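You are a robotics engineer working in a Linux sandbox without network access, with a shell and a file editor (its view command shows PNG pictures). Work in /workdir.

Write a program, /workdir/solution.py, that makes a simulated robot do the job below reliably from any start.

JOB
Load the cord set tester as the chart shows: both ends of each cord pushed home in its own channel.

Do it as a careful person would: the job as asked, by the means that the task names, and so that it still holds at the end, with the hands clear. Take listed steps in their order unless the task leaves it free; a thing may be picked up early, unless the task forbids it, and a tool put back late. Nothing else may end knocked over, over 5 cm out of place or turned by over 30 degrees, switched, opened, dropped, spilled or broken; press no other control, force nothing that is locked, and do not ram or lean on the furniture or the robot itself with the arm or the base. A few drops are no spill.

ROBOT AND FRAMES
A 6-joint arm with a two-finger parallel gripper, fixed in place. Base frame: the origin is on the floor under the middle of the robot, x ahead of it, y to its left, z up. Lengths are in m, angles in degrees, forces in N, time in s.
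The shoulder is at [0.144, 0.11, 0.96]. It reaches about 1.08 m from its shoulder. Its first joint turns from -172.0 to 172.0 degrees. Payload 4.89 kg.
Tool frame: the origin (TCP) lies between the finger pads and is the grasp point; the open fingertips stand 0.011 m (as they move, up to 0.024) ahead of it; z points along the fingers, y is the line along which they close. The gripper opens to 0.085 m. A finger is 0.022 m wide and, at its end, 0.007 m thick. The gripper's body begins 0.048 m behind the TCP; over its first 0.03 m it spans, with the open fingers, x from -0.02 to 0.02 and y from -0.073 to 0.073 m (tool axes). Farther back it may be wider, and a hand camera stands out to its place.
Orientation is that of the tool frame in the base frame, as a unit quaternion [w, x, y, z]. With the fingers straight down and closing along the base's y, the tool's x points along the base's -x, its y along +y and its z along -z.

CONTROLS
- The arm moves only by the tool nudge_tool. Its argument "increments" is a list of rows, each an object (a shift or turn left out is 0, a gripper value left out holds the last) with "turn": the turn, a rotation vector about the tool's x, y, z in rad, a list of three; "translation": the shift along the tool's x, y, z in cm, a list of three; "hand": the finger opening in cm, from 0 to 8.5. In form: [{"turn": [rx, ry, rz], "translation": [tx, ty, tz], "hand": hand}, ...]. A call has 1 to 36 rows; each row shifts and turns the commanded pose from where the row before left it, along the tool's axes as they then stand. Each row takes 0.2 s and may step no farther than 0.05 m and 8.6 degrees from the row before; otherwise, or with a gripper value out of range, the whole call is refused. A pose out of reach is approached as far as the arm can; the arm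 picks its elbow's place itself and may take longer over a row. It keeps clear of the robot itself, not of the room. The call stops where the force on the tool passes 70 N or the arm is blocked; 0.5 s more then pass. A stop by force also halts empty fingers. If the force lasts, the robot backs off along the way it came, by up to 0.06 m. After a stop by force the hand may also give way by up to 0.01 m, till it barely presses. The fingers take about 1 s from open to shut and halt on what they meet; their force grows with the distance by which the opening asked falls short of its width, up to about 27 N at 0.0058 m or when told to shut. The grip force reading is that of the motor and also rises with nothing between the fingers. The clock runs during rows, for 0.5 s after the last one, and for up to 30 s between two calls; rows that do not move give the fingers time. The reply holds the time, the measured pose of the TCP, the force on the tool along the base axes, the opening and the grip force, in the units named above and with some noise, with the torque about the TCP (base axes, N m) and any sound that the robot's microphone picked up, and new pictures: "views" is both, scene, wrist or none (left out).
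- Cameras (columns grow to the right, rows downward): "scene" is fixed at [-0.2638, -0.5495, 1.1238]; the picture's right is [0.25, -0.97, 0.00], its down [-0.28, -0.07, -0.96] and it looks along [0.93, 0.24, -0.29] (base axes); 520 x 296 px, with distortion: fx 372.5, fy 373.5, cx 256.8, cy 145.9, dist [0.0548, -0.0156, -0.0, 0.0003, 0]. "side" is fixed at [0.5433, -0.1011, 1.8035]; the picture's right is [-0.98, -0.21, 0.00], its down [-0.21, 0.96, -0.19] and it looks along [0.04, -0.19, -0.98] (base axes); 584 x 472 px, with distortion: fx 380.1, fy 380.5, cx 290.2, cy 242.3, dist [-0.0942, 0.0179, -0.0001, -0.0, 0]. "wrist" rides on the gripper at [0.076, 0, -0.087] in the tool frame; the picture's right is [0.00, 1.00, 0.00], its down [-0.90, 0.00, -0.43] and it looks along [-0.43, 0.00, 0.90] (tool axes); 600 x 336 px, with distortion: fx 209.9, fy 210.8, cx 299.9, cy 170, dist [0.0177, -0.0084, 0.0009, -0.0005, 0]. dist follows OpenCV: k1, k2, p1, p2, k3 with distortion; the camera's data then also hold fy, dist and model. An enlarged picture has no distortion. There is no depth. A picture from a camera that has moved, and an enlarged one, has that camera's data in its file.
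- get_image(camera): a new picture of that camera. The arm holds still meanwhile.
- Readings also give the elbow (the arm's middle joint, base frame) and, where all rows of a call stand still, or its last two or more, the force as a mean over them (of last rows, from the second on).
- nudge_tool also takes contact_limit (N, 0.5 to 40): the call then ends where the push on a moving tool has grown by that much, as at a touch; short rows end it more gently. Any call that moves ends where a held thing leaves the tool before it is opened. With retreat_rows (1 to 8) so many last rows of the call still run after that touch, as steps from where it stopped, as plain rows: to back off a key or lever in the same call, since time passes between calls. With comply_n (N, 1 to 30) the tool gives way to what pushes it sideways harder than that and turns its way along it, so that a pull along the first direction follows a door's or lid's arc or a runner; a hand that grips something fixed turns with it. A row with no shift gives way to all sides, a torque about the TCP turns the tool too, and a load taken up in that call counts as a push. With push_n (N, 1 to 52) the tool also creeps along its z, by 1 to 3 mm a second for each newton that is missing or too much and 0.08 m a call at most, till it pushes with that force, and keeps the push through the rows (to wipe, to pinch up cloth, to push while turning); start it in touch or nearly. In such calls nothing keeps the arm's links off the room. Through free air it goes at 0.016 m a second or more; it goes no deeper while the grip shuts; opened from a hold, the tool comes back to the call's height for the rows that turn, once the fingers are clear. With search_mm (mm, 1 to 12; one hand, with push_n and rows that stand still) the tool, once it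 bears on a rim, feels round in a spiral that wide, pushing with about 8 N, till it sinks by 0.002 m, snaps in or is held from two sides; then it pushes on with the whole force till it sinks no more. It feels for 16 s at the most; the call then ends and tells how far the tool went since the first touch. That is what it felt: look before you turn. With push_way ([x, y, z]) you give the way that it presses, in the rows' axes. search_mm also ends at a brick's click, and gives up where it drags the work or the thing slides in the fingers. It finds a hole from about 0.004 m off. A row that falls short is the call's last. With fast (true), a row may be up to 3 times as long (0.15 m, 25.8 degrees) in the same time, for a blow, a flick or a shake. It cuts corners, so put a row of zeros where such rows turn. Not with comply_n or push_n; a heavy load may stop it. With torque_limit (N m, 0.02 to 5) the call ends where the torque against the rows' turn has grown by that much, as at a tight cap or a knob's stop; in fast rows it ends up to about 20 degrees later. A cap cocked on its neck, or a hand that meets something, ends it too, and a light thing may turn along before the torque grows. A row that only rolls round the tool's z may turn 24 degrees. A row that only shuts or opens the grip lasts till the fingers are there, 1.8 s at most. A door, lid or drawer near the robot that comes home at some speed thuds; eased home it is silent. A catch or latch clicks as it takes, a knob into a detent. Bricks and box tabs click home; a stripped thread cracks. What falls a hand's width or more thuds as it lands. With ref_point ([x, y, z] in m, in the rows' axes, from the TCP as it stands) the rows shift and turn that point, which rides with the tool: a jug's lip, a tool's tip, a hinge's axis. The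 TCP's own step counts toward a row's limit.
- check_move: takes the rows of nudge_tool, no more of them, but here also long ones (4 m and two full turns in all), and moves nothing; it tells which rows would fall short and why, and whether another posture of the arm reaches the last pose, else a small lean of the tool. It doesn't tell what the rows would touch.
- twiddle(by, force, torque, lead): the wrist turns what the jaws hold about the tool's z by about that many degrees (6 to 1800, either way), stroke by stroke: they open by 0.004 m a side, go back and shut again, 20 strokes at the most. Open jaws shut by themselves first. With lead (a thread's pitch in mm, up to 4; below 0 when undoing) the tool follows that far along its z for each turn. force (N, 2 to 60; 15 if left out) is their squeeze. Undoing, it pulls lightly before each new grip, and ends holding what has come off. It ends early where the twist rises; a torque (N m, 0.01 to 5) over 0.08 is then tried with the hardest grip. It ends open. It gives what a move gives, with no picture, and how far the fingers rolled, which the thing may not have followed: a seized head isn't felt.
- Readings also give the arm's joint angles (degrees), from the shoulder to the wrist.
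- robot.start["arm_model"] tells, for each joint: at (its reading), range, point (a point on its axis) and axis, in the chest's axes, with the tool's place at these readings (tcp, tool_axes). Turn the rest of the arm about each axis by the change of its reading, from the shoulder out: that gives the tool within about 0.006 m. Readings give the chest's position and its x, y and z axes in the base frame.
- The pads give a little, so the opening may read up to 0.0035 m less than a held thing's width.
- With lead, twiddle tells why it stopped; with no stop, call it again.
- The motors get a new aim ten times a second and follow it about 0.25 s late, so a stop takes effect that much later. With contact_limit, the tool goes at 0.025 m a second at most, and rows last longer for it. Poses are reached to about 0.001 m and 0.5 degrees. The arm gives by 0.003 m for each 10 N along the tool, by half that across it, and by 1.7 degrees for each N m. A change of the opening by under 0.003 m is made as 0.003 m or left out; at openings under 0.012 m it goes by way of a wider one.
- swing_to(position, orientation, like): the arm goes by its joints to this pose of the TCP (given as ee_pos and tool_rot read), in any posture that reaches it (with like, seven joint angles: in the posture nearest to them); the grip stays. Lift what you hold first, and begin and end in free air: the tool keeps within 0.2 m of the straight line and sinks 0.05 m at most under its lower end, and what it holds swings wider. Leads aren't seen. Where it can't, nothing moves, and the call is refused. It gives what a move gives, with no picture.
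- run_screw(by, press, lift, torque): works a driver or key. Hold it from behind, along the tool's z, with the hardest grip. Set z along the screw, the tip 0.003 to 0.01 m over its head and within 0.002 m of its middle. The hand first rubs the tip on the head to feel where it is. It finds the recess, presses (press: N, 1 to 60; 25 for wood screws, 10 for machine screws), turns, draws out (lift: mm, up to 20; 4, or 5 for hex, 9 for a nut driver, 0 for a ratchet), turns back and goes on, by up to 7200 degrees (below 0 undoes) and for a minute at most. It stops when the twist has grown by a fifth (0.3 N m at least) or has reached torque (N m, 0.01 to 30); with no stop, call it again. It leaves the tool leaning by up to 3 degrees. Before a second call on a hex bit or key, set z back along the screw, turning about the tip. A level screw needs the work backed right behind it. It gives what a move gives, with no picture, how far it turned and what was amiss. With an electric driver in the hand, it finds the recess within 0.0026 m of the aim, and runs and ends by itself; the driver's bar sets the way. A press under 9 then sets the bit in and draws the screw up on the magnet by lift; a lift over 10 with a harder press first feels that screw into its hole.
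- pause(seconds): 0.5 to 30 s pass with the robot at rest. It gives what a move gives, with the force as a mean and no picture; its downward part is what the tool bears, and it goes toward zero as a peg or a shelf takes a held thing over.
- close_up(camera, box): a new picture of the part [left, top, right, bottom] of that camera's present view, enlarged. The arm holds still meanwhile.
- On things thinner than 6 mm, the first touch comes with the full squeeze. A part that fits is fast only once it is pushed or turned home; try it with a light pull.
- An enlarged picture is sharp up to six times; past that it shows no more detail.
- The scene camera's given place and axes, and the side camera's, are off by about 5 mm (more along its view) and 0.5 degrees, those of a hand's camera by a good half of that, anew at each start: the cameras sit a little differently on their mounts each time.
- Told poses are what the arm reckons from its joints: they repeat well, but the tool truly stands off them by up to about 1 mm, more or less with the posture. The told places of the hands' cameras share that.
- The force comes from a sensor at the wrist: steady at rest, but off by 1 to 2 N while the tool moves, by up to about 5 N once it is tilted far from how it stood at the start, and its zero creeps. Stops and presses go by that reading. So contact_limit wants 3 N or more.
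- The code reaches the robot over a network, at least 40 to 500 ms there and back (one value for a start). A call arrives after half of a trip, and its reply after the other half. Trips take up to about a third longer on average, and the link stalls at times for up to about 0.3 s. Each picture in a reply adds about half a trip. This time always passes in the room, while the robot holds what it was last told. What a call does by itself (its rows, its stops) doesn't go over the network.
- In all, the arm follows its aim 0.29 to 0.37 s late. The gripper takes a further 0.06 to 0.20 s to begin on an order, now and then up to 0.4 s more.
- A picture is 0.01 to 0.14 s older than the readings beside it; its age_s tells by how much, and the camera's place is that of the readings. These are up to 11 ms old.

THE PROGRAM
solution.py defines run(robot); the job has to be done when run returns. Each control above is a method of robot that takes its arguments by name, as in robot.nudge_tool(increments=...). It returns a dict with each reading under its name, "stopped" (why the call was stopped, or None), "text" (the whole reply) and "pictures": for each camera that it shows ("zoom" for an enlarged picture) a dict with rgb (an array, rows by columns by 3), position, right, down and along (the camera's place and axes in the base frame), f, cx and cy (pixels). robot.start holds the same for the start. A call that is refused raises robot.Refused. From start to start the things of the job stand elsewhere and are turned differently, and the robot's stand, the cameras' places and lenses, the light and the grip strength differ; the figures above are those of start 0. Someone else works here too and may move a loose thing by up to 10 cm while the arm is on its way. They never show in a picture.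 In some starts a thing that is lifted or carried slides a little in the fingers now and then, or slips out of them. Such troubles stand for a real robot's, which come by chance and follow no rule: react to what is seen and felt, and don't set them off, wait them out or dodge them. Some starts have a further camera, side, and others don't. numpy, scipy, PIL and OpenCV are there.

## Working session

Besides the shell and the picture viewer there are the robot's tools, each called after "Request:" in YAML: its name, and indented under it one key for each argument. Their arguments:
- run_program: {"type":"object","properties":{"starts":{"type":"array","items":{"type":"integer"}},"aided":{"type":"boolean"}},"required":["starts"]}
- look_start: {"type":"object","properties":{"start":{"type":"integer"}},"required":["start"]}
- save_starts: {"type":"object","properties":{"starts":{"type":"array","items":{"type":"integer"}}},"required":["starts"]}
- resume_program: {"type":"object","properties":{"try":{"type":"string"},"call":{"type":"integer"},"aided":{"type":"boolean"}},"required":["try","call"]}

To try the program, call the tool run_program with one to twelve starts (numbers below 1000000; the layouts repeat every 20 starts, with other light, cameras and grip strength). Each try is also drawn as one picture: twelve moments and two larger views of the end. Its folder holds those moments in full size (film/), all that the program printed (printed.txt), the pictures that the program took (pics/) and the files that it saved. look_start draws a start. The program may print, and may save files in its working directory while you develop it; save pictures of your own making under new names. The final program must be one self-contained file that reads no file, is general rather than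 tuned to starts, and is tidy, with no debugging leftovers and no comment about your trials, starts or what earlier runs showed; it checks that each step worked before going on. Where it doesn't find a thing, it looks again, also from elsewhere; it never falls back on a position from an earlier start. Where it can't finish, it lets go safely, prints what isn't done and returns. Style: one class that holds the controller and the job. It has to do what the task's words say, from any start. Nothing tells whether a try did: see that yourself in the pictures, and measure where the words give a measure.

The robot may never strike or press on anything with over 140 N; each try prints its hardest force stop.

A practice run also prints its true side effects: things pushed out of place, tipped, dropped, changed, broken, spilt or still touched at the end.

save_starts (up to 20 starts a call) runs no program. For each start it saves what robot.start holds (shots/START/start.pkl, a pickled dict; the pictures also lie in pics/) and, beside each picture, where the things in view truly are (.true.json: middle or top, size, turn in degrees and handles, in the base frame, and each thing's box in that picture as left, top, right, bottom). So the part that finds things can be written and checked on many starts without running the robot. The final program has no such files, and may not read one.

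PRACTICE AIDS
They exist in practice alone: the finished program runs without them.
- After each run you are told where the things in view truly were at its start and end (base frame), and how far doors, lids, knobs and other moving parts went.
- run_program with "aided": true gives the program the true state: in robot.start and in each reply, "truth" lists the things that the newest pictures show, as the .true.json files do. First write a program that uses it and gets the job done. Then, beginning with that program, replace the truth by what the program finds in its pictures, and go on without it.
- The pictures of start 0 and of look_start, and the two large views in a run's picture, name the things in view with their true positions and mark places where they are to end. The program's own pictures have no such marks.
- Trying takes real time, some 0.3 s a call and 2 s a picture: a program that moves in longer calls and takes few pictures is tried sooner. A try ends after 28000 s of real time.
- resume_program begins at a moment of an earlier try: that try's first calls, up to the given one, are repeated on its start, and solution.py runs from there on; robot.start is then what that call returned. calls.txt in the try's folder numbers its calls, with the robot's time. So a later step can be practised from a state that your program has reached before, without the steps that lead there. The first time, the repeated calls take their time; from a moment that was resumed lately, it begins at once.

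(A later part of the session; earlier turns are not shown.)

```bash
cd /workdir && ls && cat mk.sh && wc -l src/*.py && cat src/t_r.py
```

```text
mk.sh
pics
runs
shots
solution.py
src
src_v1
src_v2
src_v3
src_v4
start0
tmp
#!/bin/bash
# mk.sh [final|drop|...]
cd /workdir
if [ "$1" = final ]; then cat src/a_head.py src/b_vision.py src/c_class.py src/t_final.py > solution.py
else cat src/a_head.py src/b_vision.py src/c_class.py src/t_debug.py ${1:+src/t_$1.py} > solution.py; fi
python3 -c "import ast;ast.parse(open('solution.py').read())"
  227 src/a_head.py
  344 src/b_vision.py
  630 src/c_class.py
   33 src/t_clasp.py
   21 src/t_collect.py
   64 src/t_debug.py
   18 src/t_drop.py
    4 src/t_final.py
   17 src/t_r.py
   25 src/t_res.py
   14 src/t_res2.py
    9 src/t_wrong.py
 1406 total

_run=run
def run(robot):
    class R:
        def __getattr__(s,k): return getattr(robot,k)
    r=R(); st=dict(robot.pause(seconds=0.5)); st['pictures']=dict(wrist=robot.get_image(camera='wrist')['pictures']['wrist'])
    st['arm_model']={'at': [-38.82, -17.15, 0.0, 119.48, 102.38, 89.98, -38.78], 'range': [[-170.0, 170.0], [-95.0, 112.0], [0.0, 0.0], [2.0, 164.0], [-66.0, 273.0], [-170.0, 170.0], [-175.0, 175.0]], 'point': [[0.06, 0.0, 0.0], [0.1465, 0.1075, 0.0], [0.1465, 0.1075, 0.0], [-0.0333, 0.084, 0.4061], [0.2651, -0.156, 0.3224], [0.3447, -0.0571, 0.3224], [0.4227, -0.1198, 0.2225]], 'axis': [[0.0, 0.0, 1.0], [0.6268, 0.7792, 0.0], [0.0, 0.0, 0.0], [0.6268, 0.7792, 0.0], [-0.6268, -0.7792, 0.0], [-0.7792, 0.6268, -0.001], [0.001, -0.0003, -1.0]], 'slides': [False, False, False, False, False, False, False], 'tcp': [0.4229, -0.1198, 0.0805], 'tool_axes': [[-1.0, 0.0006, -0.001], [0.0006, 1.0, -0.0003], [0.001, -0.0003, -1.0]]}
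    r.start=st
    _run(r)
def _hook(j):
    j.move_frame(np.array([0.6545589885049674, -0.3565106201953315, 0.740165173808067])-j.origin,-2.355930782139184); j.adopt_pose(); j.camera_error=np.array([0.006056579096680944, 0.002672229970661011, 0.0029567168263582235, 0.0025731059872118865, -0.0020081173679912423, 0.00810782845019487])
    j.lanes=dict(zip(COLOURS,LANES)); j.table=SimpleNamespace(left=-0.616,right=0.527,front=-0.295)
    for c in ['orange', 'yellow']: j.seated[c]=set(END_SIZE)
    def shot(): j.view_of(j.robot.get_image(camera='wrist')['pictures']['wrist'],'wrist')
    j.fumbles['white']=2
    j.undone=lambda:[k for k in END_SIZE if k not in j.seated['white']]
    j.all_home=lambda:True
```

```bash
cd /workdir && cat src/a_head.py src/b_vision.py
```

```text
"""Load the cord set tester: both ends of every cord pushed home in the channel the chart names.

Once the tester is found, all geometry is in its frame: the origin is on the table under the middle
of its face, x runs to the right along the face, y into the tester and z up.
"""
import itertools
from types import SimpleNamespace

import cv2
import numpy as np
from scipy import ndimage
from scipy.optimize import least_squares
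from scipy.sparse import coo_matrix
from scipy.sparse.csgraph import dijkstra
from scipy.spatial import cKDTree
from scipy.spatial.transform import Rotation

RIGHT, AHEAD, UP = np.eye(3)
TABLE_HEIGHT = 0.74
CELL = 0.001  # of the maps of the table

# The tester.
TESTER_HALF, TESTER_DEPTH, TESTER_TOP = 0.3275, 0.12, 0.075
LANES = 0.125 * np.arange(-2, 3)
SOCKET_HEIGHT = 0.04
SEATED_GAP = 0.001  # the most that an end which is home may seem to stand out
SOCKET_OFFSET = {"plug": -0.028, "connector": 0.028}
SOCKET_MARKS = {  # dark rectangles: middle across, middle up, width, height
    "plug": [(-0.00635, 0.0, 0.0027, 0.0075), (0.00635, 0.0, 0.0027, 0.0075)],
    "connector": [(0.0, -0.0004, 0.0172, 0.0100)],
}

# The cords.
CORD_LENGTH, CORD_RADIUS = 0.345, 0.0023
END_SIZE = {"plug": np.array([0.024, 0.03, 0.018]), "connector": np.array([0.021, 0.03, 0.016])}
END_PINS = {  # middle across, size
    "plug": [(x, (0.0015, 0.0145, 0.00635)) for x in (-0.00635, 0.00635)],
    "connector": [(0.0, (0.016, 0.0135, 0.008))],
}
LOOP_REACH = 0.2  # how far from the tester the loop of a plugged cord may stand
PARKED_SPAN = 0.117  # least distance between the middles of two cords laid side by side
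SHADES = {  # colour, with the least and most light on it
    "white": ((243, 243, 242), 0.62, 1.2),
    "orange": ((250, 138, 56), 0.5, 1.2),
    "black": ((52, 54, 56), 0.2, 1.6),
    "red": ((215, 61, 58), 0.45, 1.25),
    "yellow": ((230, 196, 51), 0.5, 1.25),
    "table": ((85, 134, 180), 0.5, 1.35),
    "floor": ((102, 165, 133), 0.5, 1.4),
    "sheen": ((165, 215, 185), 0.8, 1.25),
    "grey": ((125, 128, 132), 0.85, 1.05),
}
COLOURS = list(SHADES)[:5]
VIVID = ("orange", "red", "yellow")
TABLE = list(SHADES).index("table")

# The hand.
CLEAR_ROWS = 195  # rows of the wrist picture that the open fingers leave free
WIDE_OPEN = 0.085
TRAVEL_HEIGHT = 0.13
LOOP_OPENING, LOOP_GRIP_HEIGHT = 0.024, 0.025
HANG, CARRY_HEIGHT = 0.229, 0.31  # how far a cord hangs below the tool, and the tool's height then
LONG_HANG = 0.41  # how far a cord hangs below the tool when it is held by an end
TOUCH_DOWN = 0.06  # how far from the tester a hanging cord's ends are set on the table
END_OPENING, END_GRIP_HEIGHT, END_LEAN = 0.038, 0.0268, np.radians(12)
STAND_OFF = 0.029  # from home to where a held end is checked before it goes in


def rotation(vector):
    return Rotation.from_rotvec(vector).as_matrix()


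def direction(heading):
    """Level unit vector; heading 0 faces the tester and grows to the left."""
    return np.array([-np.sin(heading), np.cos(heading), 0.0])


def heading_of(vector):
    return np.arctan2(-vector[0], vector[1])


def wrap(angle):
    return (angle + np.pi) % (2 * np.pi) - np.pi


def tool_axes(heading, lean=0.0, roll=0.0):
    """Fingers down, camera facing `heading`, tips leaning forward and rolled about that heading."""
    upright = np.column_stack([-AHEAD, -RIGHT, -UP])
    return rotation(heading * UP) @ rotation(roll * AHEAD) @ rotation(lean * RIGHT) @ upright


def clears_tester(pos, heading):
    """Whether half open fingers can come down to the table at that place."""
    half = 0.045 * np.abs(direction(heading + np.pi / 2)) + 0.013 * np.abs(direction(heading))
    return pos[1] + half[1] < -0.002 or abs(pos[0]) - half[0] > TESTER_HALF + 0.03


def project(view, points):
    local = (np.asarray(points) - view.pos) @ view.axes
    return local[..., :2] / np.maximum(local[..., 2:], 1e-3) * view.focal + view.centre


def back_project(view, pixels, height):
    """The points at that height which the pixels show."""
    flat = (np.asarray(pixels, float) - view.centre) / view.focal
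    rays = np.concatenate([flat, np.ones_like(flat[..., :1])], -1) @ view.axes.T
    return view.pos + rays * (height - view.pos[2]) / rays[..., 2:]


def sample(image, pixels):
    """Image values at a two-dimensional array of pixels; NaN outside the picture."""
    pixels = np.clip(pixels, -9, 9999).astype(np.float32)
    return cv2.remap(image, pixels[..., 0], pixels[..., 1], cv2.INTER_LINEAR,
                     borderMode=cv2.BORDER_CONSTANT, borderValue=(np.nan,) * 4)


def level_grid(xs, ys, height):
    x, y = np.meshgrid(xs, ys)
    return np.stack([x, y, np.full_like(x, height)], -1)


def shifted_camera(view, error):
    """The view with its camera moved by error[:3] and turned by error[3:], in its own axes."""
    return SimpleNamespace(**{**vars(view), "pos": view.pos + view.axes @ error[:3],
                              "axes": view.axes @ rotation(error[3:])})


def socket_outline(lane, kind):
    """Points on the rims of a socket's dark marks, with each rim's direction and outward normal."""
    middle = np.array([lane + SOCKET_OFFSET[kind], 0, SOCKET_HEIGHT])
    rim = []
    for x, z, width, height in SOCKET_MARKS[kind]:
        centre = middle + [x, 0, z]
        for side, t in itertools.product((-1, 1), np.linspace(-0.32, 0.32, 6)):
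            rim.append((centre + [side * width / 2, 0, t * height], UP, side * RIGHT))
            rim.append((centre + [t * width, 0, side * height / 2], RIGHT, side * UP))
    return np.array(rim).transpose(1, 0, 2)


def find_edges(view, pixels, normals, reach, dark_inside):
    """Where an outline lies in the view, within `reach` pixels: its pixels, a mask of the clear ones, a score."""
    image = cv2.GaussianBlur(view.image, (0, 0), 0.9)

    def contrast(places, width):
        step = np.nan_to_num(sample(image, places + width * normals) - sample(image, places - width * normals))
        return np.maximum(step.mean(-1), 0) if dark_inside else np.linalg.norm(step, axis=-1) / 3 ** 0.5

    span = np.arange(-reach, reach + 1)
    shifts = np.stack(np.meshgrid(span, span), -1).reshape(-1, 1, 2)
    scores = np.sqrt(contrast(pixels + shifts, 1.5)).mean(1)
    pixels = pixels + shifts[scores.argmax()]
    steps = np.arange(-3.5, 3.6, 0.25)
    slopes = contrast(pixels + steps[:, None, None] * normals, 0.5).T
    near = np.abs(steps - steps[slopes.argmax(1)][:, None]) < 2
    weights = np.maximum(slopes - 0.6 * slopes.max(1, keepdims=True), 0) * near + 1e-12
    offsets = weights @ steps / weights.sum(1)
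    return pixels + offsets[:, None] * normals, (slopes.max(1) > 2.5) & (np.abs(offsets) < 3), scores.max()


def find_marks(view, outline, reach):
    """Where a socket's outline lies in the view: pixels, normals and a mask of the clear ones."""
    points, along, outward = outline
    pixels = project(view, points)
    normals = (project(view, points + 1e-4 * along) - pixels)[:, ::-1] * [1, -1]
    normals *= np.sign(np.sum(normals * (project(view, points + 1e-4 * outward) - pixels), 1))[:, None]
    normals /= np.linalg.norm(normals, axis=1, keepdims=True)
    pixels, clear, _ = find_edges(view, pixels, normals, reach, True)
    return pixels, normals, clear


def level_shift(view, point, expected, found, normals, clear):
    """The level shift of a thing at `point` that takes its outline from where expected to where found, or None."""
    if clear.mean() < 0.55:
        return None
    gaps = np.sum((found - expected) * normals, 1)[clear]
    start = np.linalg.lstsq(normals[clear], gaps, rcond=None)[0]
    shift = least_squares(lambda x: normals[clear] @ x - gaps, start, loss="soft_l1", f_scale=0.7).x
    return back_project(view, project(view, point) + shift, point[2]) - point


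def fit_sights(sights):
    """Error of the tester's place (shift, turn) and of the camera's mount from (view, outline) pairs, or None."""
    spread = np.array([1, 1, 0.0005, 1] + [0.003] * 3 + [0.005] * 3 + [0.00025] * 3 * len(sights))
    error = np.zeros(len(spread))

    def corrected(view, x, k):
        view = shifted_camera(view, x[4:10])
        back = rotation(-x[3] * UP)
        view.pos, view.axes = back @ (view.pos - x[:3] - x[10 + 3 * k:13 + 3 * k]), back @ view.axes
        return view

    def misfit(x):
        errors = [np.sum((project(corrected(view, x, k), outline[0]) - pixels) * normals, 1) * clear / 0.7
                  for k, ((view, outline), (pixels, normals, clear)) in enumerate(zip(sights, marks))]
        return np.concatenate([*errors, x / spread])

    for _ in range(2):
        marks = [find_marks(corrected(view, error, k), outline, 70) for k, (view, outline) in enumerate(sights)]
        marks = [(pixels, normals, clear * (clear.mean() > 0.75)) for pixels, normals, clear in marks]
        fit = least_squares(misfit, error, loss="soft_l1", f_scale=2, x_scale=0.001)
        error = fit.x
    if sum(clear.any() for _, _, clear in marks) < 5 or np.percentile(np.abs(fit.fun), 80) > 2.5:
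        return None
    return error[:10]


def match_tester(view, around, facing):
    """Best fit of the tester's top (a light strip with five dark plates): score, origin, heading."""
    cell = 0.004
    x, y = np.meshgrid(np.arange(-0.324, 0.325, cell), np.arange(0, 0.113, cell))
    off_lane = np.abs(x[..., None] - LANES).min(-1)
    template = 1 - 0.75 * ((off_lane < 0.0555) & (y > 0.006) & (y < 0.05))
    template += 0.3 * ((off_lane < 0.012) & (y > 0.01) & (y < 0.046))
    template = cv2.GaussianBlur(template.astype(np.float32), (0, 0), 0.7)
    grid = level_grid(np.arange(-0.75, 0.75, cell), np.arange(-0.4, 0.5, cell), TESTER_TOP)
    red = np.ascontiguousarray(view.image[:CLEAR_ROWS, :, 0])

    def attempt(heading):
        turned = grid @ rotation(heading * UP).T + [around[0], around[1], 0]
        top = np.nan_to_num(sample(red, project(view, turned)), nan=float(np.median(red)))
        top += np.indices(top.shape).sum(0) % 2  # keeps blank areas from matching anything
        _, score, _, (col, row) = cv2.minMaxLoc(cv2.matchTemplate(top, template, cv2.TM_CCOEFF_NORMED))
        return score, turned[row, col + template.shape[1] // 2] * [1, 1, 0], heading

    best = max((attempt(facing + a) for a in np.radians(np.arange(-70, 71, 2))), key=lambda fit: fit[0])
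    return max((attempt(best[2] + a) for a in np.radians(np.arange(-1.5, 1.6, 0.25))), key=lambda fit: fit[0])



def palette(gain):
    """Pairs of a shade's index and a way that it may look: dimmer or brighter, paler, or cut off by glare."""
    for label, (name, (colour, darkest, lightest)) in enumerate(SHADES.items()):
        for pale in (0, 0.15, 0.3) if name in VIVID else [0]:
            tint = (1 - pale) * np.array(colour) + pale * np.dot(colour, [0.299, 0.587, 0.114])
            for level in np.linspace(darkest, lightest, 24):
                yield label, np.minimum(level * tint, 255 / gain) if label <= TABLE else level * tint


def label_colours(image):
    """For each pixel the index in SHADES of the nearest shade, once the table's blue is made true."""
    image = np.nan_to_num(image)
    blue = (image[..., 2] > 1.4 * image[..., 0]) & (image[..., 2] > image[..., 1]) & (image[..., 2] > 60)
    gain = np.maximum(np.median(image[blue], 0), 1) / SHADES["table"][0] if blue.sum() > 200 else np.ones(3)
    labels, looks = map(np.array, zip(*palette(gain)))
    codes, places = np.unique((image.astype(int) // 4 @ [4096, 64, 1]).ravel(), return_inverse=True)
    colours = 4 * np.column_stack(np.unravel_index(codes, (64, 64, 64))) + 1.5
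    return labels[cKDTree(looks).query(colours / gain)[1]][places].reshape(image.shape[:2])


def shadow_of(view, solids, corner, shape):
    """The cells that convex solids hide from the view, in a level grid that begins at `corner`."""
    shadow = np.zeros(shape, np.uint8)
    for points in solids:
        cells = (back_project(view, project(view, points), corner[2]) - corner)[:, :2] / CELL
        cv2.fillConvexPoly(shadow, cv2.convexHull(np.round(16 * cells).astype(np.int32)), 1, shift=4)
    return shadow


def table_map(view, table):
    """The view's colour labels on a level grid at the height of a lying cord; -1 where it doesn't show the table."""
    low, high = np.sort(back_project(view, np.array([[0, 0], view.image.shape[1::-1]]), 0), 0)
    grid = level_grid(np.arange(low[0], high[0], CELL), np.arange(low[1], min(high[1], 0.2), CELL), CORD_RADIUS)
    image = sample(view.image, project(view, grid))
    tester = np.array(list(itertools.product((-TESTER_HALF, TESTER_HALF), (0, TESTER_DEPTH), (0, TESTER_TOP))))
    hidden = np.isnan(image[..., 0]) | (shadow_of(view, [tester], grid[0, 0], grid.shape[:2]) > 0)
    return SimpleNamespace(view=view, table=table, grid=grid, labels=np.where(hidden, -1, label_colours(image)))


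def mask_of(seen, colour):
    return (seen.labels == COLOURS.index(colour)).astype(np.uint8)


def table_edges(maps):
    """Where the blue table ends to the left, to the right and in front."""
    across = np.concatenate([seen.grid[0, (seen.labels == TABLE).mean(0) > 0.3, 0] for seen in maps])
    front = np.median([seen.grid[(seen.labels == TABLE).mean(1) > 0.3, 0, 1].min() for seen in maps])
    return SimpleNamespace(left=across.min(), right=across.max(), front=front)


def disk(radius):
    return cv2.getStructuringElement(cv2.MORPH_ELLIPSE, (2 * round(radius) + 1,) * 2)


def end_solids(kind):
    """Corners of an end's convex parts (body, boot, then pins), about its body's middle; it points along y."""
    size = END_SIZE[kind]
    signs = np.array(list(itertools.product((-1, 1), repeat=3)))
    arc = np.linspace(0, np.pi / 2, 5)
    octant = np.array([[np.cos(a) * np.cos(b), np.sin(a) * np.cos(b), np.sin(b)] for a in arc for b in arc])
    body = ((size / 2 - 0.0032 + 0.0032 * octant) * signs[:, None]).reshape(-1, 3)
    boot = np.array([[radius * np.cos(a), y - size[1] / 2, radius * np.sin(a)]
                     for y, radius in ((0, 0.0052), (-0.012, 0.0034)) for a in np.arange(16) * np.pi / 8])
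    pins = [signs * np.array(pin) / 2 + [x, (size[1] + pin[1]) / 2, 0] for x, pin in END_PINS[kind]]
    return [body, boot, *pins]


def end_outline(view, kind, middle, heading, pitch, with_pins):
    """Points on an end's silhouette in the view, about its middle, and their outward normals in the picture."""
    solids = [solid @ (rotation(heading * UP) @ rotation(pitch * RIGHT)).T for solid in end_solids(kind)]
    flat = [project(view, middle + solid).astype(np.float32) for solid in solids]
    rings = [cv2.convexHull(pixels, returnPoints=False)[:, 0] for pixels in flat]
    points, normals = [], []
    for k in range(len(solids) if with_pins else 2):
        ring = np.append(rings[k], rings[k][0])
        sides = np.diff(flat[k][ring], axis=0)
        run = np.append(0, np.cumsum(np.linalg.norm(sides, axis=1)))
        for at in np.linspace(0, run[-1], (100, 30, 70, 70)[k], endpoint=False):
            side = np.searchsorted(run, at, "right") - 1
            point = np.array([np.interp(at, run, column) for column in solids[k][ring].T])
            pixel = project(view, middle + point).tolist()
            if all(cv2.pointPolygonTest(flat[n][rings[n]], pixel, True) < -2 for n in range(len(solids)) if n != k):
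                points.append(point)
                normals.append(sides[side, ::-1] * [1, -1] / np.linalg.norm(sides[side]))
    return np.array(points), np.array(normals)


def end_shift(view, kind, middle, reach):
    """How far an end that is level and square to the tester lies from `middle`; None if it isn't seen."""
    points, normals = end_outline(view, kind, middle, 0, 0, False)
    pixels = project(view, middle + points)
    found, clear, _ = find_edges(view, pixels, normals, reach, False)
    return level_shift(view, middle, pixels, found, normals, clear)


def fit_lying_end(view, kind, middle, heading):
    """The middle and the pitch of an end that rests on what a level one at `middle` would; None if it isn't seen."""
    def attempt(shift, pitch, reach):
        lowest = (np.vstack(end_solids(kind)) @ rotation(pitch * RIGHT).T)[:, 2].min()
        centre = middle + shift - (lowest + END_SIZE[kind][2] / 2) * UP
        points, normals = end_outline(view, kind, centre, heading, pitch, True)
        pixels = project(view, centre + points)
        found, clear, score = find_edges(view, pixels, normals, reach, False)
        more = level_shift(view, centre, pixels, found, normals, clear)
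        return (0, pitch, shift, None) if more is None else (score, pitch, shift + more, centre + more)

    def best_of(shift, pitches, reach):
        return max((attempt(shift, pitch, reach) for pitch in pitches), key=lambda fit: fit[0])

    _, pitch, shift, _ = best_of(np.zeros(3), np.radians(np.arange(-18, 16, 3)), 32)
    _, pitch, shift, centre = best_of(shift, pitch + np.radians(np.arange(-2, 2.1, 0.5)), 5)
    return None if centre is None else (centre, pitch)


def crossed_by_cord(view, colour, kind, middle, heading):
    """Whether a cord of another colour runs over the top of an end."""
    half = END_SIZE[kind] / 2
    top = level_grid(np.linspace(-1, 1, 15) * (half[0] - 0.002), np.linspace(-1, 1, 9) * (half[1] - 0.004), half[2])
    others = [k for k, other in enumerate(COLOURS) if other != colour]
    foreign = np.isin(label_colours(view.image), others).astype(np.float32)
    return np.nan_to_num(sample(foreign, project(view, middle + top @ rotation(heading * UP).T))).min(0).max() > 0.5


def socket_shift(view, lane, kind):
    """How far a socket lies from where it is reckoned to be; None if it isn't seen."""
    outline = socket_outline(lane, kind)
    return level_shift(view, outline[0].mean(0), project(view, outline[0]), *find_marks(view, outline, 20))


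def end_shadow(seen, kind, middle, heading, corner, shape):
    """The cells that an end's coloured parts cover, in a patch of the map that begins at `corner`."""
    solids = [middle + solid @ rotation(heading * UP).T for solid in end_solids(kind)[:2 if kind == "plug" else 3]]
    return shadow_of(seen.view, solids, corner, shape)


def thick_spots(seen, mask):
    """Cells at the middle of those thick parts of the mask that lie on the table and are as large as an end or two."""
    thick = cv2.morphologyEx(mask, cv2.MORPH_OPEN, disk(0.005 / CELL))
    _, _, stats, middles = cv2.connectedComponentsWithStats(thick)
    areas = stats[:, cv2.CC_STAT_AREA] * CELL ** 2
    spots = [(round(middles[k, 1]), round(middles[k, 0])) for k in np.argsort(-areas) if 0.0002 < areas[k] < 0.003]
    return [spot for spot in spots if seen.table.left < seen.grid[spot][0] < seen.table.right
            and seen.grid[spot][1] > seen.table.front - 0.008][:4]


def find_end(seen, mask, kind):
    """The end of that kind which fits the mask best, lying flat on the table; it is struck from the mask."""
    half = round(0.042 / CELL)

    def attempt(spot, heading, with_cord=False):
        window = tuple(slice(max(k - 2 * half, 0), k + 2 * half) for k in spot)
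        places = seen.grid[window]
        around = np.array([*seen.grid[spot][:2], END_SIZE[kind][2] / 2])
        corner = seen.grid[spot] - np.array([half, half, 0]) * CELL
        shadow = end_shadow(seen, kind, around, heading, corner, (2 * half + 1,) * 2)
        kernel = 2.0 * shadow - cv2.dilate(shadow, disk(0.004 / CELL))
        if with_cord:  # the cord that leaves the boot tells the back from the front
            cv2.circle(kernel, [round(k) for k in half - 0.034 * direction(heading)[:2] / CELL], 6, 1, -1)
        scores = cv2.filter2D(np.float32(mask[window]), -1, kernel / shadow.sum(), borderType=cv2.BORDER_CONSTANT)
        best = scores > scores.max() - 0.01
        best &= np.linalg.norm(places - places.reshape(-1, 3)[scores.argmax()], axis=2) < 0.004
        return SimpleNamespace(kind=kind, spot=spot, score=scores.max(), heading=wrap(heading),
                               middle=np.array([*places[best].mean(0)[:2], around[2]]))

    fits = [attempt(spot, a, True) for spot in thick_spots(seen, mask) for a in np.radians(np.arange(-180, 180, 12))]
    if not fits:
        return None
    end = max(fits, key=lambda fit: fit.score)
    fits = [attempt(end.spot, end.heading + a) for a in np.radians(np.arange(-12, 13, 2))]
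    end = max(fits, key=lambda fit: fit.score)
    if end.score < 0.5:
        return None
    mask[cv2.dilate(end_shadow(seen, kind, end.middle, end.heading, seen.grid[0, 0], mask.shape), disk(1)) > 0] = 0
    return end


def cheapest_ways(cost, start):
    """Dijkstra over a grid of costs from one cell: total cost and predecessor of each cell."""
    index = np.arange(cost.size).reshape(cost.shape)
    pairs = [(index[:, 1:], index[:, :-1], 1), (index[1:], index[:-1], 1),
             (index[1:, 1:], index[:-1, :-1], 2 ** 0.5), (index[1:, :-1], index[:-1, 1:], 2 ** 0.5)]
    first, second = (np.concatenate([pair[k].ravel() for pair in pairs]) for k in (0, 1))
    length = np.concatenate([np.full(pair[0].size, pair[2]) for pair in pairs])
    weight = length * (cost.ravel()[first] + cost.ravel()[second]) / 2
    graph = coo_matrix((weight, (first, second)), (cost.size, cost.size))
    return dijkstra(graph, directed=False, indices=start, return_predecessors=True)


def trace_cord(seen, colour):
    """A loose cord: its ends, its course from plug to connector, and the colour label that shows along that."""
    own = mask_of(seen, colour)
    rest = own.copy()
    ends = {kind: find_end(seen, rest, kind) for kind in ("connector", "plug")}
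    if None in ends.values():
        return None
    if colour not in VIVID:  # the rim of a vivid cord can pass for black or white
        own[cv2.dilate(sum(mask_of(seen, other) for other in VIVID), disk(2)) > 0] = 0
    cords = sum(mask_of(seen, other) for other in COLOURS)
    cost = np.where(cv2.dilate(cords, disk(2)), 8.0, 40.0)
    cost = np.where(own, 2 - cv2.GaussianBlur(own.astype(np.float32), (0, 0), 1.5), cost)
    points = seen.grid.reshape(-1, 3)
    boots = [np.linalg.norm(points - (ends[kind].middle - 0.027 * direction(ends[kind].heading)), axis=1).argmin()
             for kind in ("plug", "connector")]
    totals, previous = cheapest_ways(cost, boots)

    def way(side, cell):
        cells = [cell]
        while cells[-1] != boots[side]:
            cells.append(previous[side, cells[-1]])
        return cells

    def course_of(cells):
        course = ndimage.gaussian_filter1d(points[cells], 4, axis=0, mode="nearest")
        return course, np.append(0, np.cumsum(np.linalg.norm(np.diff(course, axis=0), axis=1)))

    cells = way(1, boots[0])
    if np.mean(cords.ravel()[cells]) < 0.93:
        return None
    if course_of(cells)[1][-1] < 0.8 * CORD_LENGTH:  # it touches itself: go by way of its farthest point
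        pieces = ndimage.label(cv2.dilate(own, disk(2)))[0].ravel()
        joined = np.isin(pieces, pieces[cells]) & (own.ravel() > 0) & (totals.min(0) * CELL < CORD_LENGTH)
        far = np.where(joined, totals.min(0), 0).argmax()
        cells = way(0, far)[::-1] + way(1, far)
    course, run = course_of(cells)
    if not 0.75 < run[-1] / CORD_LENGTH < 1.2:
        return None
    return SimpleNamespace(colour=colour, ends=ends, course=course, run=run, shown=seen.labels.ravel()[cells])


def lies_under(cord, other):
    """Whether the other cord covers this one; of two that cover each other, the place nearest the loops counts."""
    loops = np.mean([each.course[len(each.course) // 2] for each in (cord, other)], 0)

    def nearest_cover(lower, upper):
        points = lower.course[lower.shown == COLOURS.index(upper.colour)]
        points = points[cKDTree(cord_points(upper)[:, :2]).query(points[:, :2])[0] < 0.008]
        return np.linalg.norm(points - loops, axis=1).min() if len(points) > 1 else np.inf

    return nearest_cover(cord, other) < nearest_cover(other, cord)


def read_chart(view):
    """The colours of the drawn cords from the chart's first column to its last, or None."""
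    top = int(np.clip(project(view, [0, TESTER_DEPTH, TESTER_TOP])[1], 0, view.image.shape[0] / 2)) + 4
    labels, grey = label_colours(view.image)[top:], view.image[top:].mean(2)
    places = {}
    for k, colour in enumerate(COLOURS):
        if colour != "white":
            drawn = cv2.morphologyEx((labels == k).astype(np.float32), cv2.MORPH_OPEN, disk(4))
            weight = cv2.GaussianBlur(drawn, (0, 0), 13)
            if weight.max() < 0.15:
                return None
            places[colour] = np.array(np.unravel_index(weight.argmax(), weight.shape))[::-1]
    order = sorted(places, key=lambda colour: -places[colour][0])  # the wrist camera sees the chart upside down
    steps = np.diff([places[colour] for colour in order], axis=0)
    pitch = np.sort(steps, 0)[1]
    columns = np.maximum(np.round(steps[:, 0] / min(pitch[0], -1)), 1)
    if columns.sum() > 4 or np.abs(steps - columns[:, None] * pitch).max() > 0.25 * -pitch[0]:
        return None
    if columns.sum() == 4:
        order.insert(columns.argmax() + 1, "white")
        return order
    lines = cv2.blur(cv2.morphologyEx(grey, cv2.MORPH_BLACKHAT, disk(3)), (int(-0.7 * pitch[0]),) * 2)
    before, after = np.nan_to_num(sample(lines, np.array([[places[order[0]] - pitch, places[order[-1]] + pitch]]))[0])
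    if max(before, after) < 1.5 * min(before, after):
        return None
    return ["white", *order] if before > after else [*order, "white"]


def cord_points(cord):
    """Points all over a loose cord, with the corners of its ends."""
    corners = [end.middle + np.vstack(end_solids(kind))[::4] @ rotation(end.heading * UP).T
               for kind, end in cord.ends.items()]
    return np.vstack([cord.course, *corners])


def loop_hold(cord, others, leeway):
    """Where to grip a cord, within `leeway` of its middle and clear of the others, and its way to the connector."""
    off_middle = np.abs(cord.run - cord.run[-1] / 2)
    crowd = cKDTree(np.vstack([np.full((1, 3), 9.0), *map(cord_points, others)])[:, :2])
    room = np.minimum(crowd.query(cord.course[:, :2])[0], 0.024)
    k = np.argmax(np.where(off_middle < leeway, room - 0.01 * off_middle / leeway, -1))
    along = cord.course[k + 6] - cord.course[k - 6]
    return cord.course[k], along / np.linalg.norm(along)


def cord_nearby(view, colour, point, along):
    """The point on the cord abreast of `point`, if the cord still runs there in that direction; else None."""
    across = np.cross(along, UP)
    offsets = np.arange(-0.02, 0.0201, 0.0005)
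    grid = point + offsets[:, None, None] * across + np.arange(-0.007, 0.0071, 0.0005)[:, None] * along
    own = (label_colours(view.image) == COLOURS.index(colour)).astype(np.float32)
    cover = np.nan_to_num(sample(own, project(view, grid))).mean(1)
    ridge = np.convolve(cover, np.array([-1] * 5 + [0] * 3 + [2] * 7 + [0] * 3 + [-1] * 5) / 14, "valid")
    return point + offsets[11 + ridge.argmax()] * across if ridge.max() > 0.35 else None


def swing_path(low, high, count):
    """Points from beyond `low` to `high` on a flattened quarter circle, as a cord's middle goes round its ends."""
    parts = (1 - np.cos(np.pi * np.arange(1, count + 1) / count)) / 2
    level = (1 - np.cos(np.pi / 2 * parts) + parts) / 2
    up = (np.sin(np.pi / 2 * parts) + parts) / 2
    return low + (high - low) * np.column_stack([level, level, up])


def taken_span(cord):
    """The stretch along the tester in which no other cord can be laid down because of this one."""
    points = cord_points(cord)
    room = np.interp(points[:, 1], [-0.31, -0.25, -0.19, -0.15], [0.0, 0.048, 0.048, 0.062])
    return (points[:, 0] - room).min(), (points[:, 0] + room).max()


def plan_moves(spans, under, goals, places, detours, slack):
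    """Moves (colour, place) that bring each loose cord to its lane with at most so many detours, or None.

    `places` are those at which a cord may be parked, and `slack` is how far cords may crowd each other.
    """
    def free(place, colour, margin):
        return all(not low + slack - margin < place < high - slack + margin
                   for other, (low, high) in spans.items() if other != colour)

    def without(colour):
        return {other: over - {colour} for other, over in under.items() if other != colour}

    if not spans:
        return []
    uppermost = [colour for colour in spans if not under.get(colour)]
    for colour in uppermost:
        if free(goals[colour], colour, 0.01):
            left = [place for place in places if abs(place - goals[colour]) > PARKED_SPAN - 0.01 - slack]
            others = {other: span for other, span in spans.items() if other != colour}
            rest = plan_moves(others, without(colour), goals, left, detours, slack)
            return None if rest is None else [(colour, goals[colour]), *rest]
    for colour in uppermost if detours else []:
        open_places = np.array([place for place in places if free(place, colour, 0)])
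        for stretch in np.split(open_places, 1 + np.flatnonzero(np.diff(open_places) > 0.015)):
            for place in dict.fromkeys(stretch[[len(stretch) // 2, 0, -1]] if len(stretch) else []):
                parked = {**spans, colour: (place - PARKED_SPAN, place + PARKED_SPAN)}
                rest = plan_moves(parked, without(colour), goals, places, detours - 1, slack)
                if rest is not None:
                    return [(colour, place), *rest]
    return None
```

```bash
cd /workdir && sed -n 1,330p src/c_class.py
```

```text
class CordLoader:
    """Holds the arm's controller and the job."""

    def __init__(self, robot):
        self.robot = robot
        self.reply = robot.start
        self.origin = np.array([0, 0, TABLE_HEIGHT])
        self.turn = 0.0
        self.camera_error = np.zeros(6)
        self.adopt_pose()
        start = self.view_of(robot.start["pictures"]["wrist"], "wrist")
        self.table = None
        self.lanes = {}
        self.seated = {colour: set() for colour in COLOURS}
        self.parked = set()  # cords set aside since one was last laid in its lane
        self.lays = dict.fromkeys(COLOURS, 0)  # how often each was laid in its lane
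        self.fumbles = dict.fromkeys(COLOURS, 0)  # how often in a row each could not be carried
        self.stretched = None  # the cord that the last step stretched out
        self.grip = None  # a held end's middle in the tool's axes
        self.level_lean = END_LEAN  # the tool's lean at which that end is level
        self.mount = (self.aim_axes.T @ (start.pos - self.aim_pos), self.aim_axes.T @ start.axes)

    # ---- readings

    def tool_pose(self):
        w, x, y, z = self.reply["tool_rot"]
        to_work = rotation(-self.turn * UP)
        return to_work @ (self.reply["ee_pos"] - self.origin), to_work @ Rotation.from_quat([x, y, z, w]).as_matrix()

    def adopt_pose(self):
        """Take the pose that the tool has for the commanded one."""
        self.aim_pos, self.aim_axes = self.tool_pose()
        heading, roll, lean = Rotation.from_matrix(self.aim_axes @ tool_axes(0).T).as_euler("ZYX")
        arm = self.arm_posture(self.aim_pos, (heading, lean, roll))[1]
        self.angles = np.array([arm + wrap(heading - arm), lean, roll])

    def move_frame(self, origin, heading):
        """Put the working frame at a place given in the present one."""
        back = rotation(-heading * UP)
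        self.origin = self.origin + rotation(self.turn * UP) @ origin
        self.turn += heading
        self.aim_pos, self.aim_axes = back @ (self.aim_pos - origin), back @ self.aim_axes
        self.angles = self.angles - [heading, 0, 0]

    # ---- pictures

    def view_of(self, picture, camera):
        focal = np.array([picture["f"], picture.get("fy", picture["f"])])
        centre = np.array([picture["cx"], picture["cy"]])
        image = picture["rgb"]
        if "dist" in picture:
            lens = np.array([[focal[0], 0, centre[0]], [0, focal[1], centre[1]], [0, 0, 1]])
            maps = cv2.initUndistortRectifyMap(lens, np.asarray(picture["dist"], float), None, lens,
                                               image.shape[1::-1], cv2.CV_32FC1)
            image = cv2.remap(image, *maps, cv2.INTER_CUBIC, borderMode=cv2.BORDER_REPLICATE)
        to_work = rotation(-self.turn * UP)
        axes = Rotation.from_matrix(np.column_stack([picture["right"], picture["down"], picture["along"]]))
        view = SimpleNamespace(image=image.astype(np.float32), focal=focal, centre=centre,
                               pos=to_work @ (picture["position"] - self.origin), axes=to_work @ axes.as_matrix())
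        return shifted_camera(view, self.camera_error) if camera == "wrist" else view

    def look(self):
        return self.view_of(self.robot.get_image(camera="wrist")["pictures"]["wrist"], "wrist")

    def look_close(self, point, width, lowest_row=None):
        """An enlarged wrist picture, `width` plain pixels wide, centred on a point if it can be."""
        plain = self.robot.start["pictures"]["wrist"]
        rows, columns = plain["rgb"].shape[:2]
        pos, axes = self.tool_pose()
        camera = SimpleNamespace(pos=pos + axes @ self.mount[0], axes=axes @ self.mount[1],
                                 focal=plain["f"], centre=np.array([plain["cx"], plain["cy"]]))
        half = np.array([width, width * rows / columns]) / 2
        middle = project(shifted_camera(camera, self.camera_error), point)
        middle = np.clip(middle, half, [columns, lowest_row or rows] - half)
        box = [int(round(v)) for v in (*(middle - half), *(middle + half))]
        return self.view_of(self.robot.close_up(camera="wrist", box=box)["pictures"]["zoom"], "wrist")

    # ---- motion

    def arm_posture(self, pos, angles):
        """For a tool pose: how much reach the arm has to spare, and the heading in which it points."""
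        model = self.robot.start["arm_model"]
        joint, axis = np.array(model["point"]), np.array(model["axis"])
        upper, fore = np.linalg.norm(joint[3] - joint[1]), np.linalg.norm(np.cross(joint[4] - joint[3], axis[3]))
        aside, wrist = (joint[6] - joint[0]) @ axis[1], abs((joint[6] - joint[5]) @ axis[5])
        hand = np.linalg.norm(joint[6] - model["tcp"]) + abs((joint[6] - joint[5]) @ axis[6])
        base = rotation(-self.turn * UP) @ (self.robot.start["chest position"] + joint[0] - self.origin)
        fingers = tool_axes(*angles)[:, 2]
        to_wrist = pos - hand * fingers - base
        heading = heading_of(to_wrist) - np.arcsin(min(1, aside / np.hypot(*to_wrist[:2])))
        left = direction(heading + np.pi / 2)
        link = np.cross(fingers, left)
        stretch = np.linalg.norm(to_wrist - wrist * link / np.linalg.norm(link) - aside * left)
        return upper + fore - stretch, heading

    def reaches(self, pos, angles):
        return self.arm_posture(np.asarray(pos), angles)[0] > 0.012

    def rows_through(self, poses, hand=None):
        """One row for each pose (position, angles), continuing from the commanded pose."""
        rows = []
        for pos, angles in poses:
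            shift = np.round(100 * self.aim_axes.T @ (pos - self.aim_pos), 2)
            spin = np.round(Rotation.from_matrix(self.aim_axes.T @ tool_axes(*angles)).as_rotvec(), 3)
            self.aim_pos = self.aim_pos + self.aim_axes @ shift / 100
            self.aim_axes = self.aim_axes @ rotation(spin)
            self.angles = np.array(angles)
            rows.append({"translation": shift.tolist(), "turn": spin.tolist()})
            if hand is not None:
                rows[-1]["hand"] = round(100 * hand, 2)
        return rows

    def follow(self, poses, hand=None, pressing=False, **options):
        """Run through the poses. False if the arm was stopped on the way or fell well short."""
        for first in range(0, len(poses), 36):
            self.reply = self.robot.nudge_tool(increments=self.rows_through(poses[first:first + 36], hand), **options)
            pos, axes = self.tool_pose()
            shift, spin = pos - self.aim_pos, Rotation.from_matrix(self.aim_axes.T @ axes).as_rotvec()
            if self.reply["stopped"] or np.linalg.norm(shift) > 0.02 or np.linalg.norm(spin) > np.radians(10):
                self.adopt_pose()
                return False
        if pressing:
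            return True
        if np.linalg.norm(shift) > 0.003 or np.linalg.norm(spin) > np.radians(3):
            self.adopt_pose()
        else:
            self.aim_pos, self.aim_axes = self.aim_pos + shift / 4, self.aim_axes @ rotation(spin / 4)
        return True

    def line(self, start, end, step=0.04, eased=False):
        """Poses on the straight way between two poses, at most `step` apart."""
        (pos0, angles0), (pos1, angles1) = start, end
        shift, spin = np.subtract(pos1, pos0), np.subtract(angles1, angles0)
        count = max(np.linalg.norm(shift) / step, np.abs(spin).sum() / np.radians(7.5), 0.5)
        count = int(np.ceil(count * (1.6 if eased else 1)))
        parts = np.arange(1, count + 1) / count
        if eased:
            parts = (1 - np.cos(np.pi * parts)) / 2
        return [(pos0 + t * shift, angles0 + t * spin) for t in parts]

    def go(self, pos, angles=None, step=0.04, eased=False, **options):
        target = (pos, self.angles if angles is None else angles)
        return self.follow(self.line((self.aim_pos, self.angles), target, step, eased), **options)

    def set_hand(self, opening):
        self.reply = self.robot.nudge_tool(increments=[{"hand": round(100 * opening, 2)}])
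        return self.reply["opening"]

    def travel(self, pos, angles, hand=None):
        """Go to a pose by way of a height that clears the tester and the cords."""
        here = (self.aim_pos, self.angles)
        stops = [(np.array([*p[:2], max(p[2], TRAVEL_HEIGHT)]), a) for p, a in (here, (pos, angles))]
        if here[0][2] < TRAVEL_HEIGHT - 0.01:
            self.go(*stops[0])
        poses = self.line((self.aim_pos, self.angles), stops[1])
        if pos[2] < TRAVEL_HEIGHT:
            poses += self.line(stops[1], (pos, angles), 0.025)
        if not self.follow(poses, hand):
            raise RuntimeError(f"the arm did not get to its place: {self.reply['stopped'] or 'out of reach'}")

    def within_reach(self, pos, angles):
        """The pose, drawn in toward the robot as far as its reach demands."""
        pos = np.array(pos, float)
        for _ in range(40):
            if self.reaches(pos, angles):
                break
            pos -= 0.01 * direction(self.arm_posture(pos, angles)[1])
        return pos, np.array(angles)

    def travel_near(self, pos, angles, hand=None):
        self.travel(*self.within_reach(pos, angles), hand)

    # ---- the tester

    def blue_table(self):
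        """The middle of the blue table as the scene camera shows it, or else the place below the hand."""
        view = self.view_of(self.robot.start["pictures"]["scene"], "scene")
        grid = level_grid(np.arange(-1.3, 1.3, 0.01), np.arange(-1.3, 1.3, 0.01), 0.0)
        colour = np.nan_to_num(sample(view.image, project(view, grid)))
        blue = (colour[..., 2] > 1.45 * colour[..., 0]) & (colour[..., 2] > colour[..., 1])
        blue &= np.linalg.norm(grid, axis=2) < 1.2
        return grid[blue].mean(0) if blue.sum() > 300 else self.aim_pos * [1, 1, 0]

    def find_tester(self):
        """Look for the tester on the blue table and then to either side of it, and make its frame the working one."""
        for swing in np.radians([0, 20, -20, 45, -45]):
            self.move_frame(rotation(-self.turn * UP) @ (TABLE_HEIGHT * UP - self.origin), -self.turn)
            target = rotation(swing * UP) @ self.blue_table()
            facing = self.angles[0] + wrap(heading_of(target) - self.angles[0])
            for _ in range(3):
                self.travel_near(target - 0.10 * direction(facing) + 0.38 * UP, (facing, np.radians(25), 0), WIDE_OPEN)
                score, target, facing = match_tester(self.look(), target, facing)
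                if score > 0.75:
                    self.move_frame(target, facing)
                    if self.calibrate():
                        return
                    target, facing = np.zeros(3), 0.0
                if score < 0.45:
                    break
        raise RuntimeError("the tester was not found")

    def calibrate(self):
        """Fit the tester's exact place and the wrist camera's mounting error to views of the sockets."""
        sights = []
        for lane, heading, lean, height in ((2, 0, 25, 0.36), (0, 35, 25, 0.13), (1, -35, 30, 0.13), (2, 0, 8, 0.13),
                                            (2, 0, 38, 0.13), (3, 35, 30, 0.13), (4, -35, 25, 0.13), (3, 0, 15, 0.3)):
            socket = np.array([LANES[lane], 0, SOCKET_HEIGHT])
            angles = np.radians([heading, lean, 0])
            self.travel_near([*(socket - (0.03 + height / 4) * direction(angles[0]))[:2], height], angles)
            outline = np.concatenate([socket_outline(LANES[lane], kind) for kind in SOCKET_MARKS], 1)
            sights.append((self.look_close(socket, 140 if height < 0.2 else 100), outline))
        error = fit_sights(sights)
        if error is not None:
            self.move_frame(error[:3], error[3])
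            self.camera_error = self.camera_error + error[4:]
        return error is not None

    def consult_chart(self):
        """The lane of each cord, as the chart behind the tester shows."""
        for across, back, height, lean in ((0, 0.12, 0.28, 62), (0, 0.16, 0.33, 55), (0.12, 0.12, 0.3, 60),
                                           (-0.12, 0.12, 0.3, 60), (0, 0.08, 0.34, 52)):
            self.travel_near([across, -back, height], np.radians([0, lean, 0]))
            order = read_chart(self.look_close([across, 0.25, 0.16], 340, CLEAR_ROWS))
            if order:
                return dict(zip(order, LANES))
        raise RuntimeError("the chart could not be read")

    # ---- the cords on the table

    def look_down(self, across, back=0.21, height=0.39, lean=0):
        """A map of the table from above a place in front of the tester."""
        self.travel_near([across, -back, height], np.radians([0, lean, 0]), WIDE_OPEN)
        return table_map(self.look_close([self.aim_pos[0], -back, 0], 348, CLEAR_ROWS), self.table)

    def look_along_table(self):
        return [self.look_down(across) for across in np.copysign(0.28, self.aim_pos[0]) * np.array([1, 0, -1])]

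    def ends_in_sight(self, maps, colour):
        """Pairs of a map and a place on the table where it seems to show an end, the most squarely seen first."""
        spots = [(seen, seen.grid[spot]) for seen in maps for spot in thick_spots(seen, mask_of(seen, colour))]
        return sorted(spots, key=lambda pair: abs(pair[1][0] - pair[0].view.pos[0]))

    def survey(self, colours):
        """By colour: the loose cords that can be followed from end to end, and a place where each shows an end."""
        maps = self.look_along_table()
        if not all(self.ends_in_sight(maps, colour) for colour in colours):
            maps += [self.look_down(across, back, 0.42) for across, back in ((0.4, 0.05), (0, 0.12), (-0.4, 0.05))]
        cords, places = {}, {}
        for colour in colours:
            spots = self.ends_in_sight(maps, colour)
            if not spots:
                continue
            places[colour] = spots[0][1]
            taken = {id(seen): seen for seen, _ in spots}.values()
            fresh = (self.look_down(np.clip(places[colour][0] + aside, -0.45, 0.5), back, 0.42)
                     for aside, back in ((0, 0.27), (0.1, 0.1), (-0.1, 0.33)))
            cord = next(filter(None, (trace_cord(seen, colour) for seen in itertools.chain(taken, fresh))), None)
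            if cord:
                cords[colour] = cord
        return cords, places

    def next_move(self, cords):
        """Which cord to carry next and where along the tester to lay it down."""
        spans = {colour: taken_span(cord) for colour, cord in cords.items()}
        under = {colour: {other for other in cords if lies_under(cord, cords[other])} for colour, cord in cords.items()}
        places = [place for place in np.arange(self.table.left + 0.125, self.table.right - 0.075, 0.005)
                  if all(abs(place - lane) > PARKED_SPAN - 0.01 for lane in self.filled_lanes())
                  and self.reaches([place, -TOUCH_DOWN, CARRY_HEIGHT], (np.pi / 2, 0, 0))]
        for slack, order in itertools.product((0, 0.01, 0.025, 0.05, 1), (under, {})):
            for detours in range(4):
                moves = plan_moves(spans, order, self.lanes, places, detours, slack)
                if moves and (moves[0] in self.lanes.items() or moves[0][0] not in self.parked):
                    return moves[0]

    # ---- carrying a cord by the middle of its loop

    def lower_onto(self, pos, angles, opening, parting=False):
        """Bring the open fingers down round something; False, with the hand raised, if they can't get there.

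        Parting fingers come down nearly shut and open just over the thing, which keeps higher cords out of them.
        """
        if not clears_tester(pos, angles[0]):
            return False
        self.travel(np.array([*pos[:2], TESTER_TOP + 0.025]), angles, 0.004 if parting else opening)
        if parting:
            self.go(pos + 0.021 * UP, step=0.007, contact_limit=5)
            self.set_hand(opening)
        if self.go(pos, step=0.007, contact_limit=8) or self.aim_pos[2] < pos[2] + 0.002:
            return True
        self.rise()
        return False

    def rise(self):
        self.go(np.array([*self.aim_pos[:2], max(self.aim_pos[2] + 0.05, TRAVEL_HEIGHT)]), step=0.025)

    def take_loop(self, cord, others):
        """Grip a cord near its middle. Gives the heading that puts the plug on the left, or None."""
        point, along = loop_hold(cord, others, 0.055 if self.fumbles[cord.colour] else 0.03)
        arm = self.arm_posture(point, (0, 0, 0))[1]
        heading, final = arm + wrap(heading_of(-along) - arm), np.pi / 2
        if abs(heading - arm) > np.radians(140):
            heading, final = arm + wrap(heading_of(along) - arm), -np.pi / 2
        angles = np.array([heading, 0, 0])
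        self.travel(np.array([*point[:2], TRAVEL_HEIGHT]), angles, LOOP_OPENING)
        point = cord_nearby(self.look_close(point, 170, CLEAR_ROWS - 10), cord.colour, point, along)
        if point is None:
            return None
        sag = 0.012 if point[1] < self.table.front - 0.025 else 0.0
        if not self.lower_onto(np.array([*point[:2], LOOP_GRIP_HEIGHT - sag]), angles, LOOP_OPENING):
            return None
        if 0.0015 < self.set_hand(0) < 0.0068:
            return final
        self.let_go(LOOP_OPENING)
        return None

    def let_go(self, opening):
        self.set_hand(opening)
        self.rise()

    def set_down(self):
        """Lower whatever the hand still holds to the table."""
        if self.lanes and self.reply["grasp_force"] > 10 and self.reply["opening"] > 0.0015:
            self.go(np.array([self.aim_pos[0], -0.2, 0.045]), [self.angles[0], 0, 0], step=0.01, contact_limit=20)

    def carry(self, cord, place, others):
        """Hang a cord from its middle and lay it down at `place` with its ends toward the tester."""
        final = self.take_loop(cord, others)
        if final is None:
            return False
```

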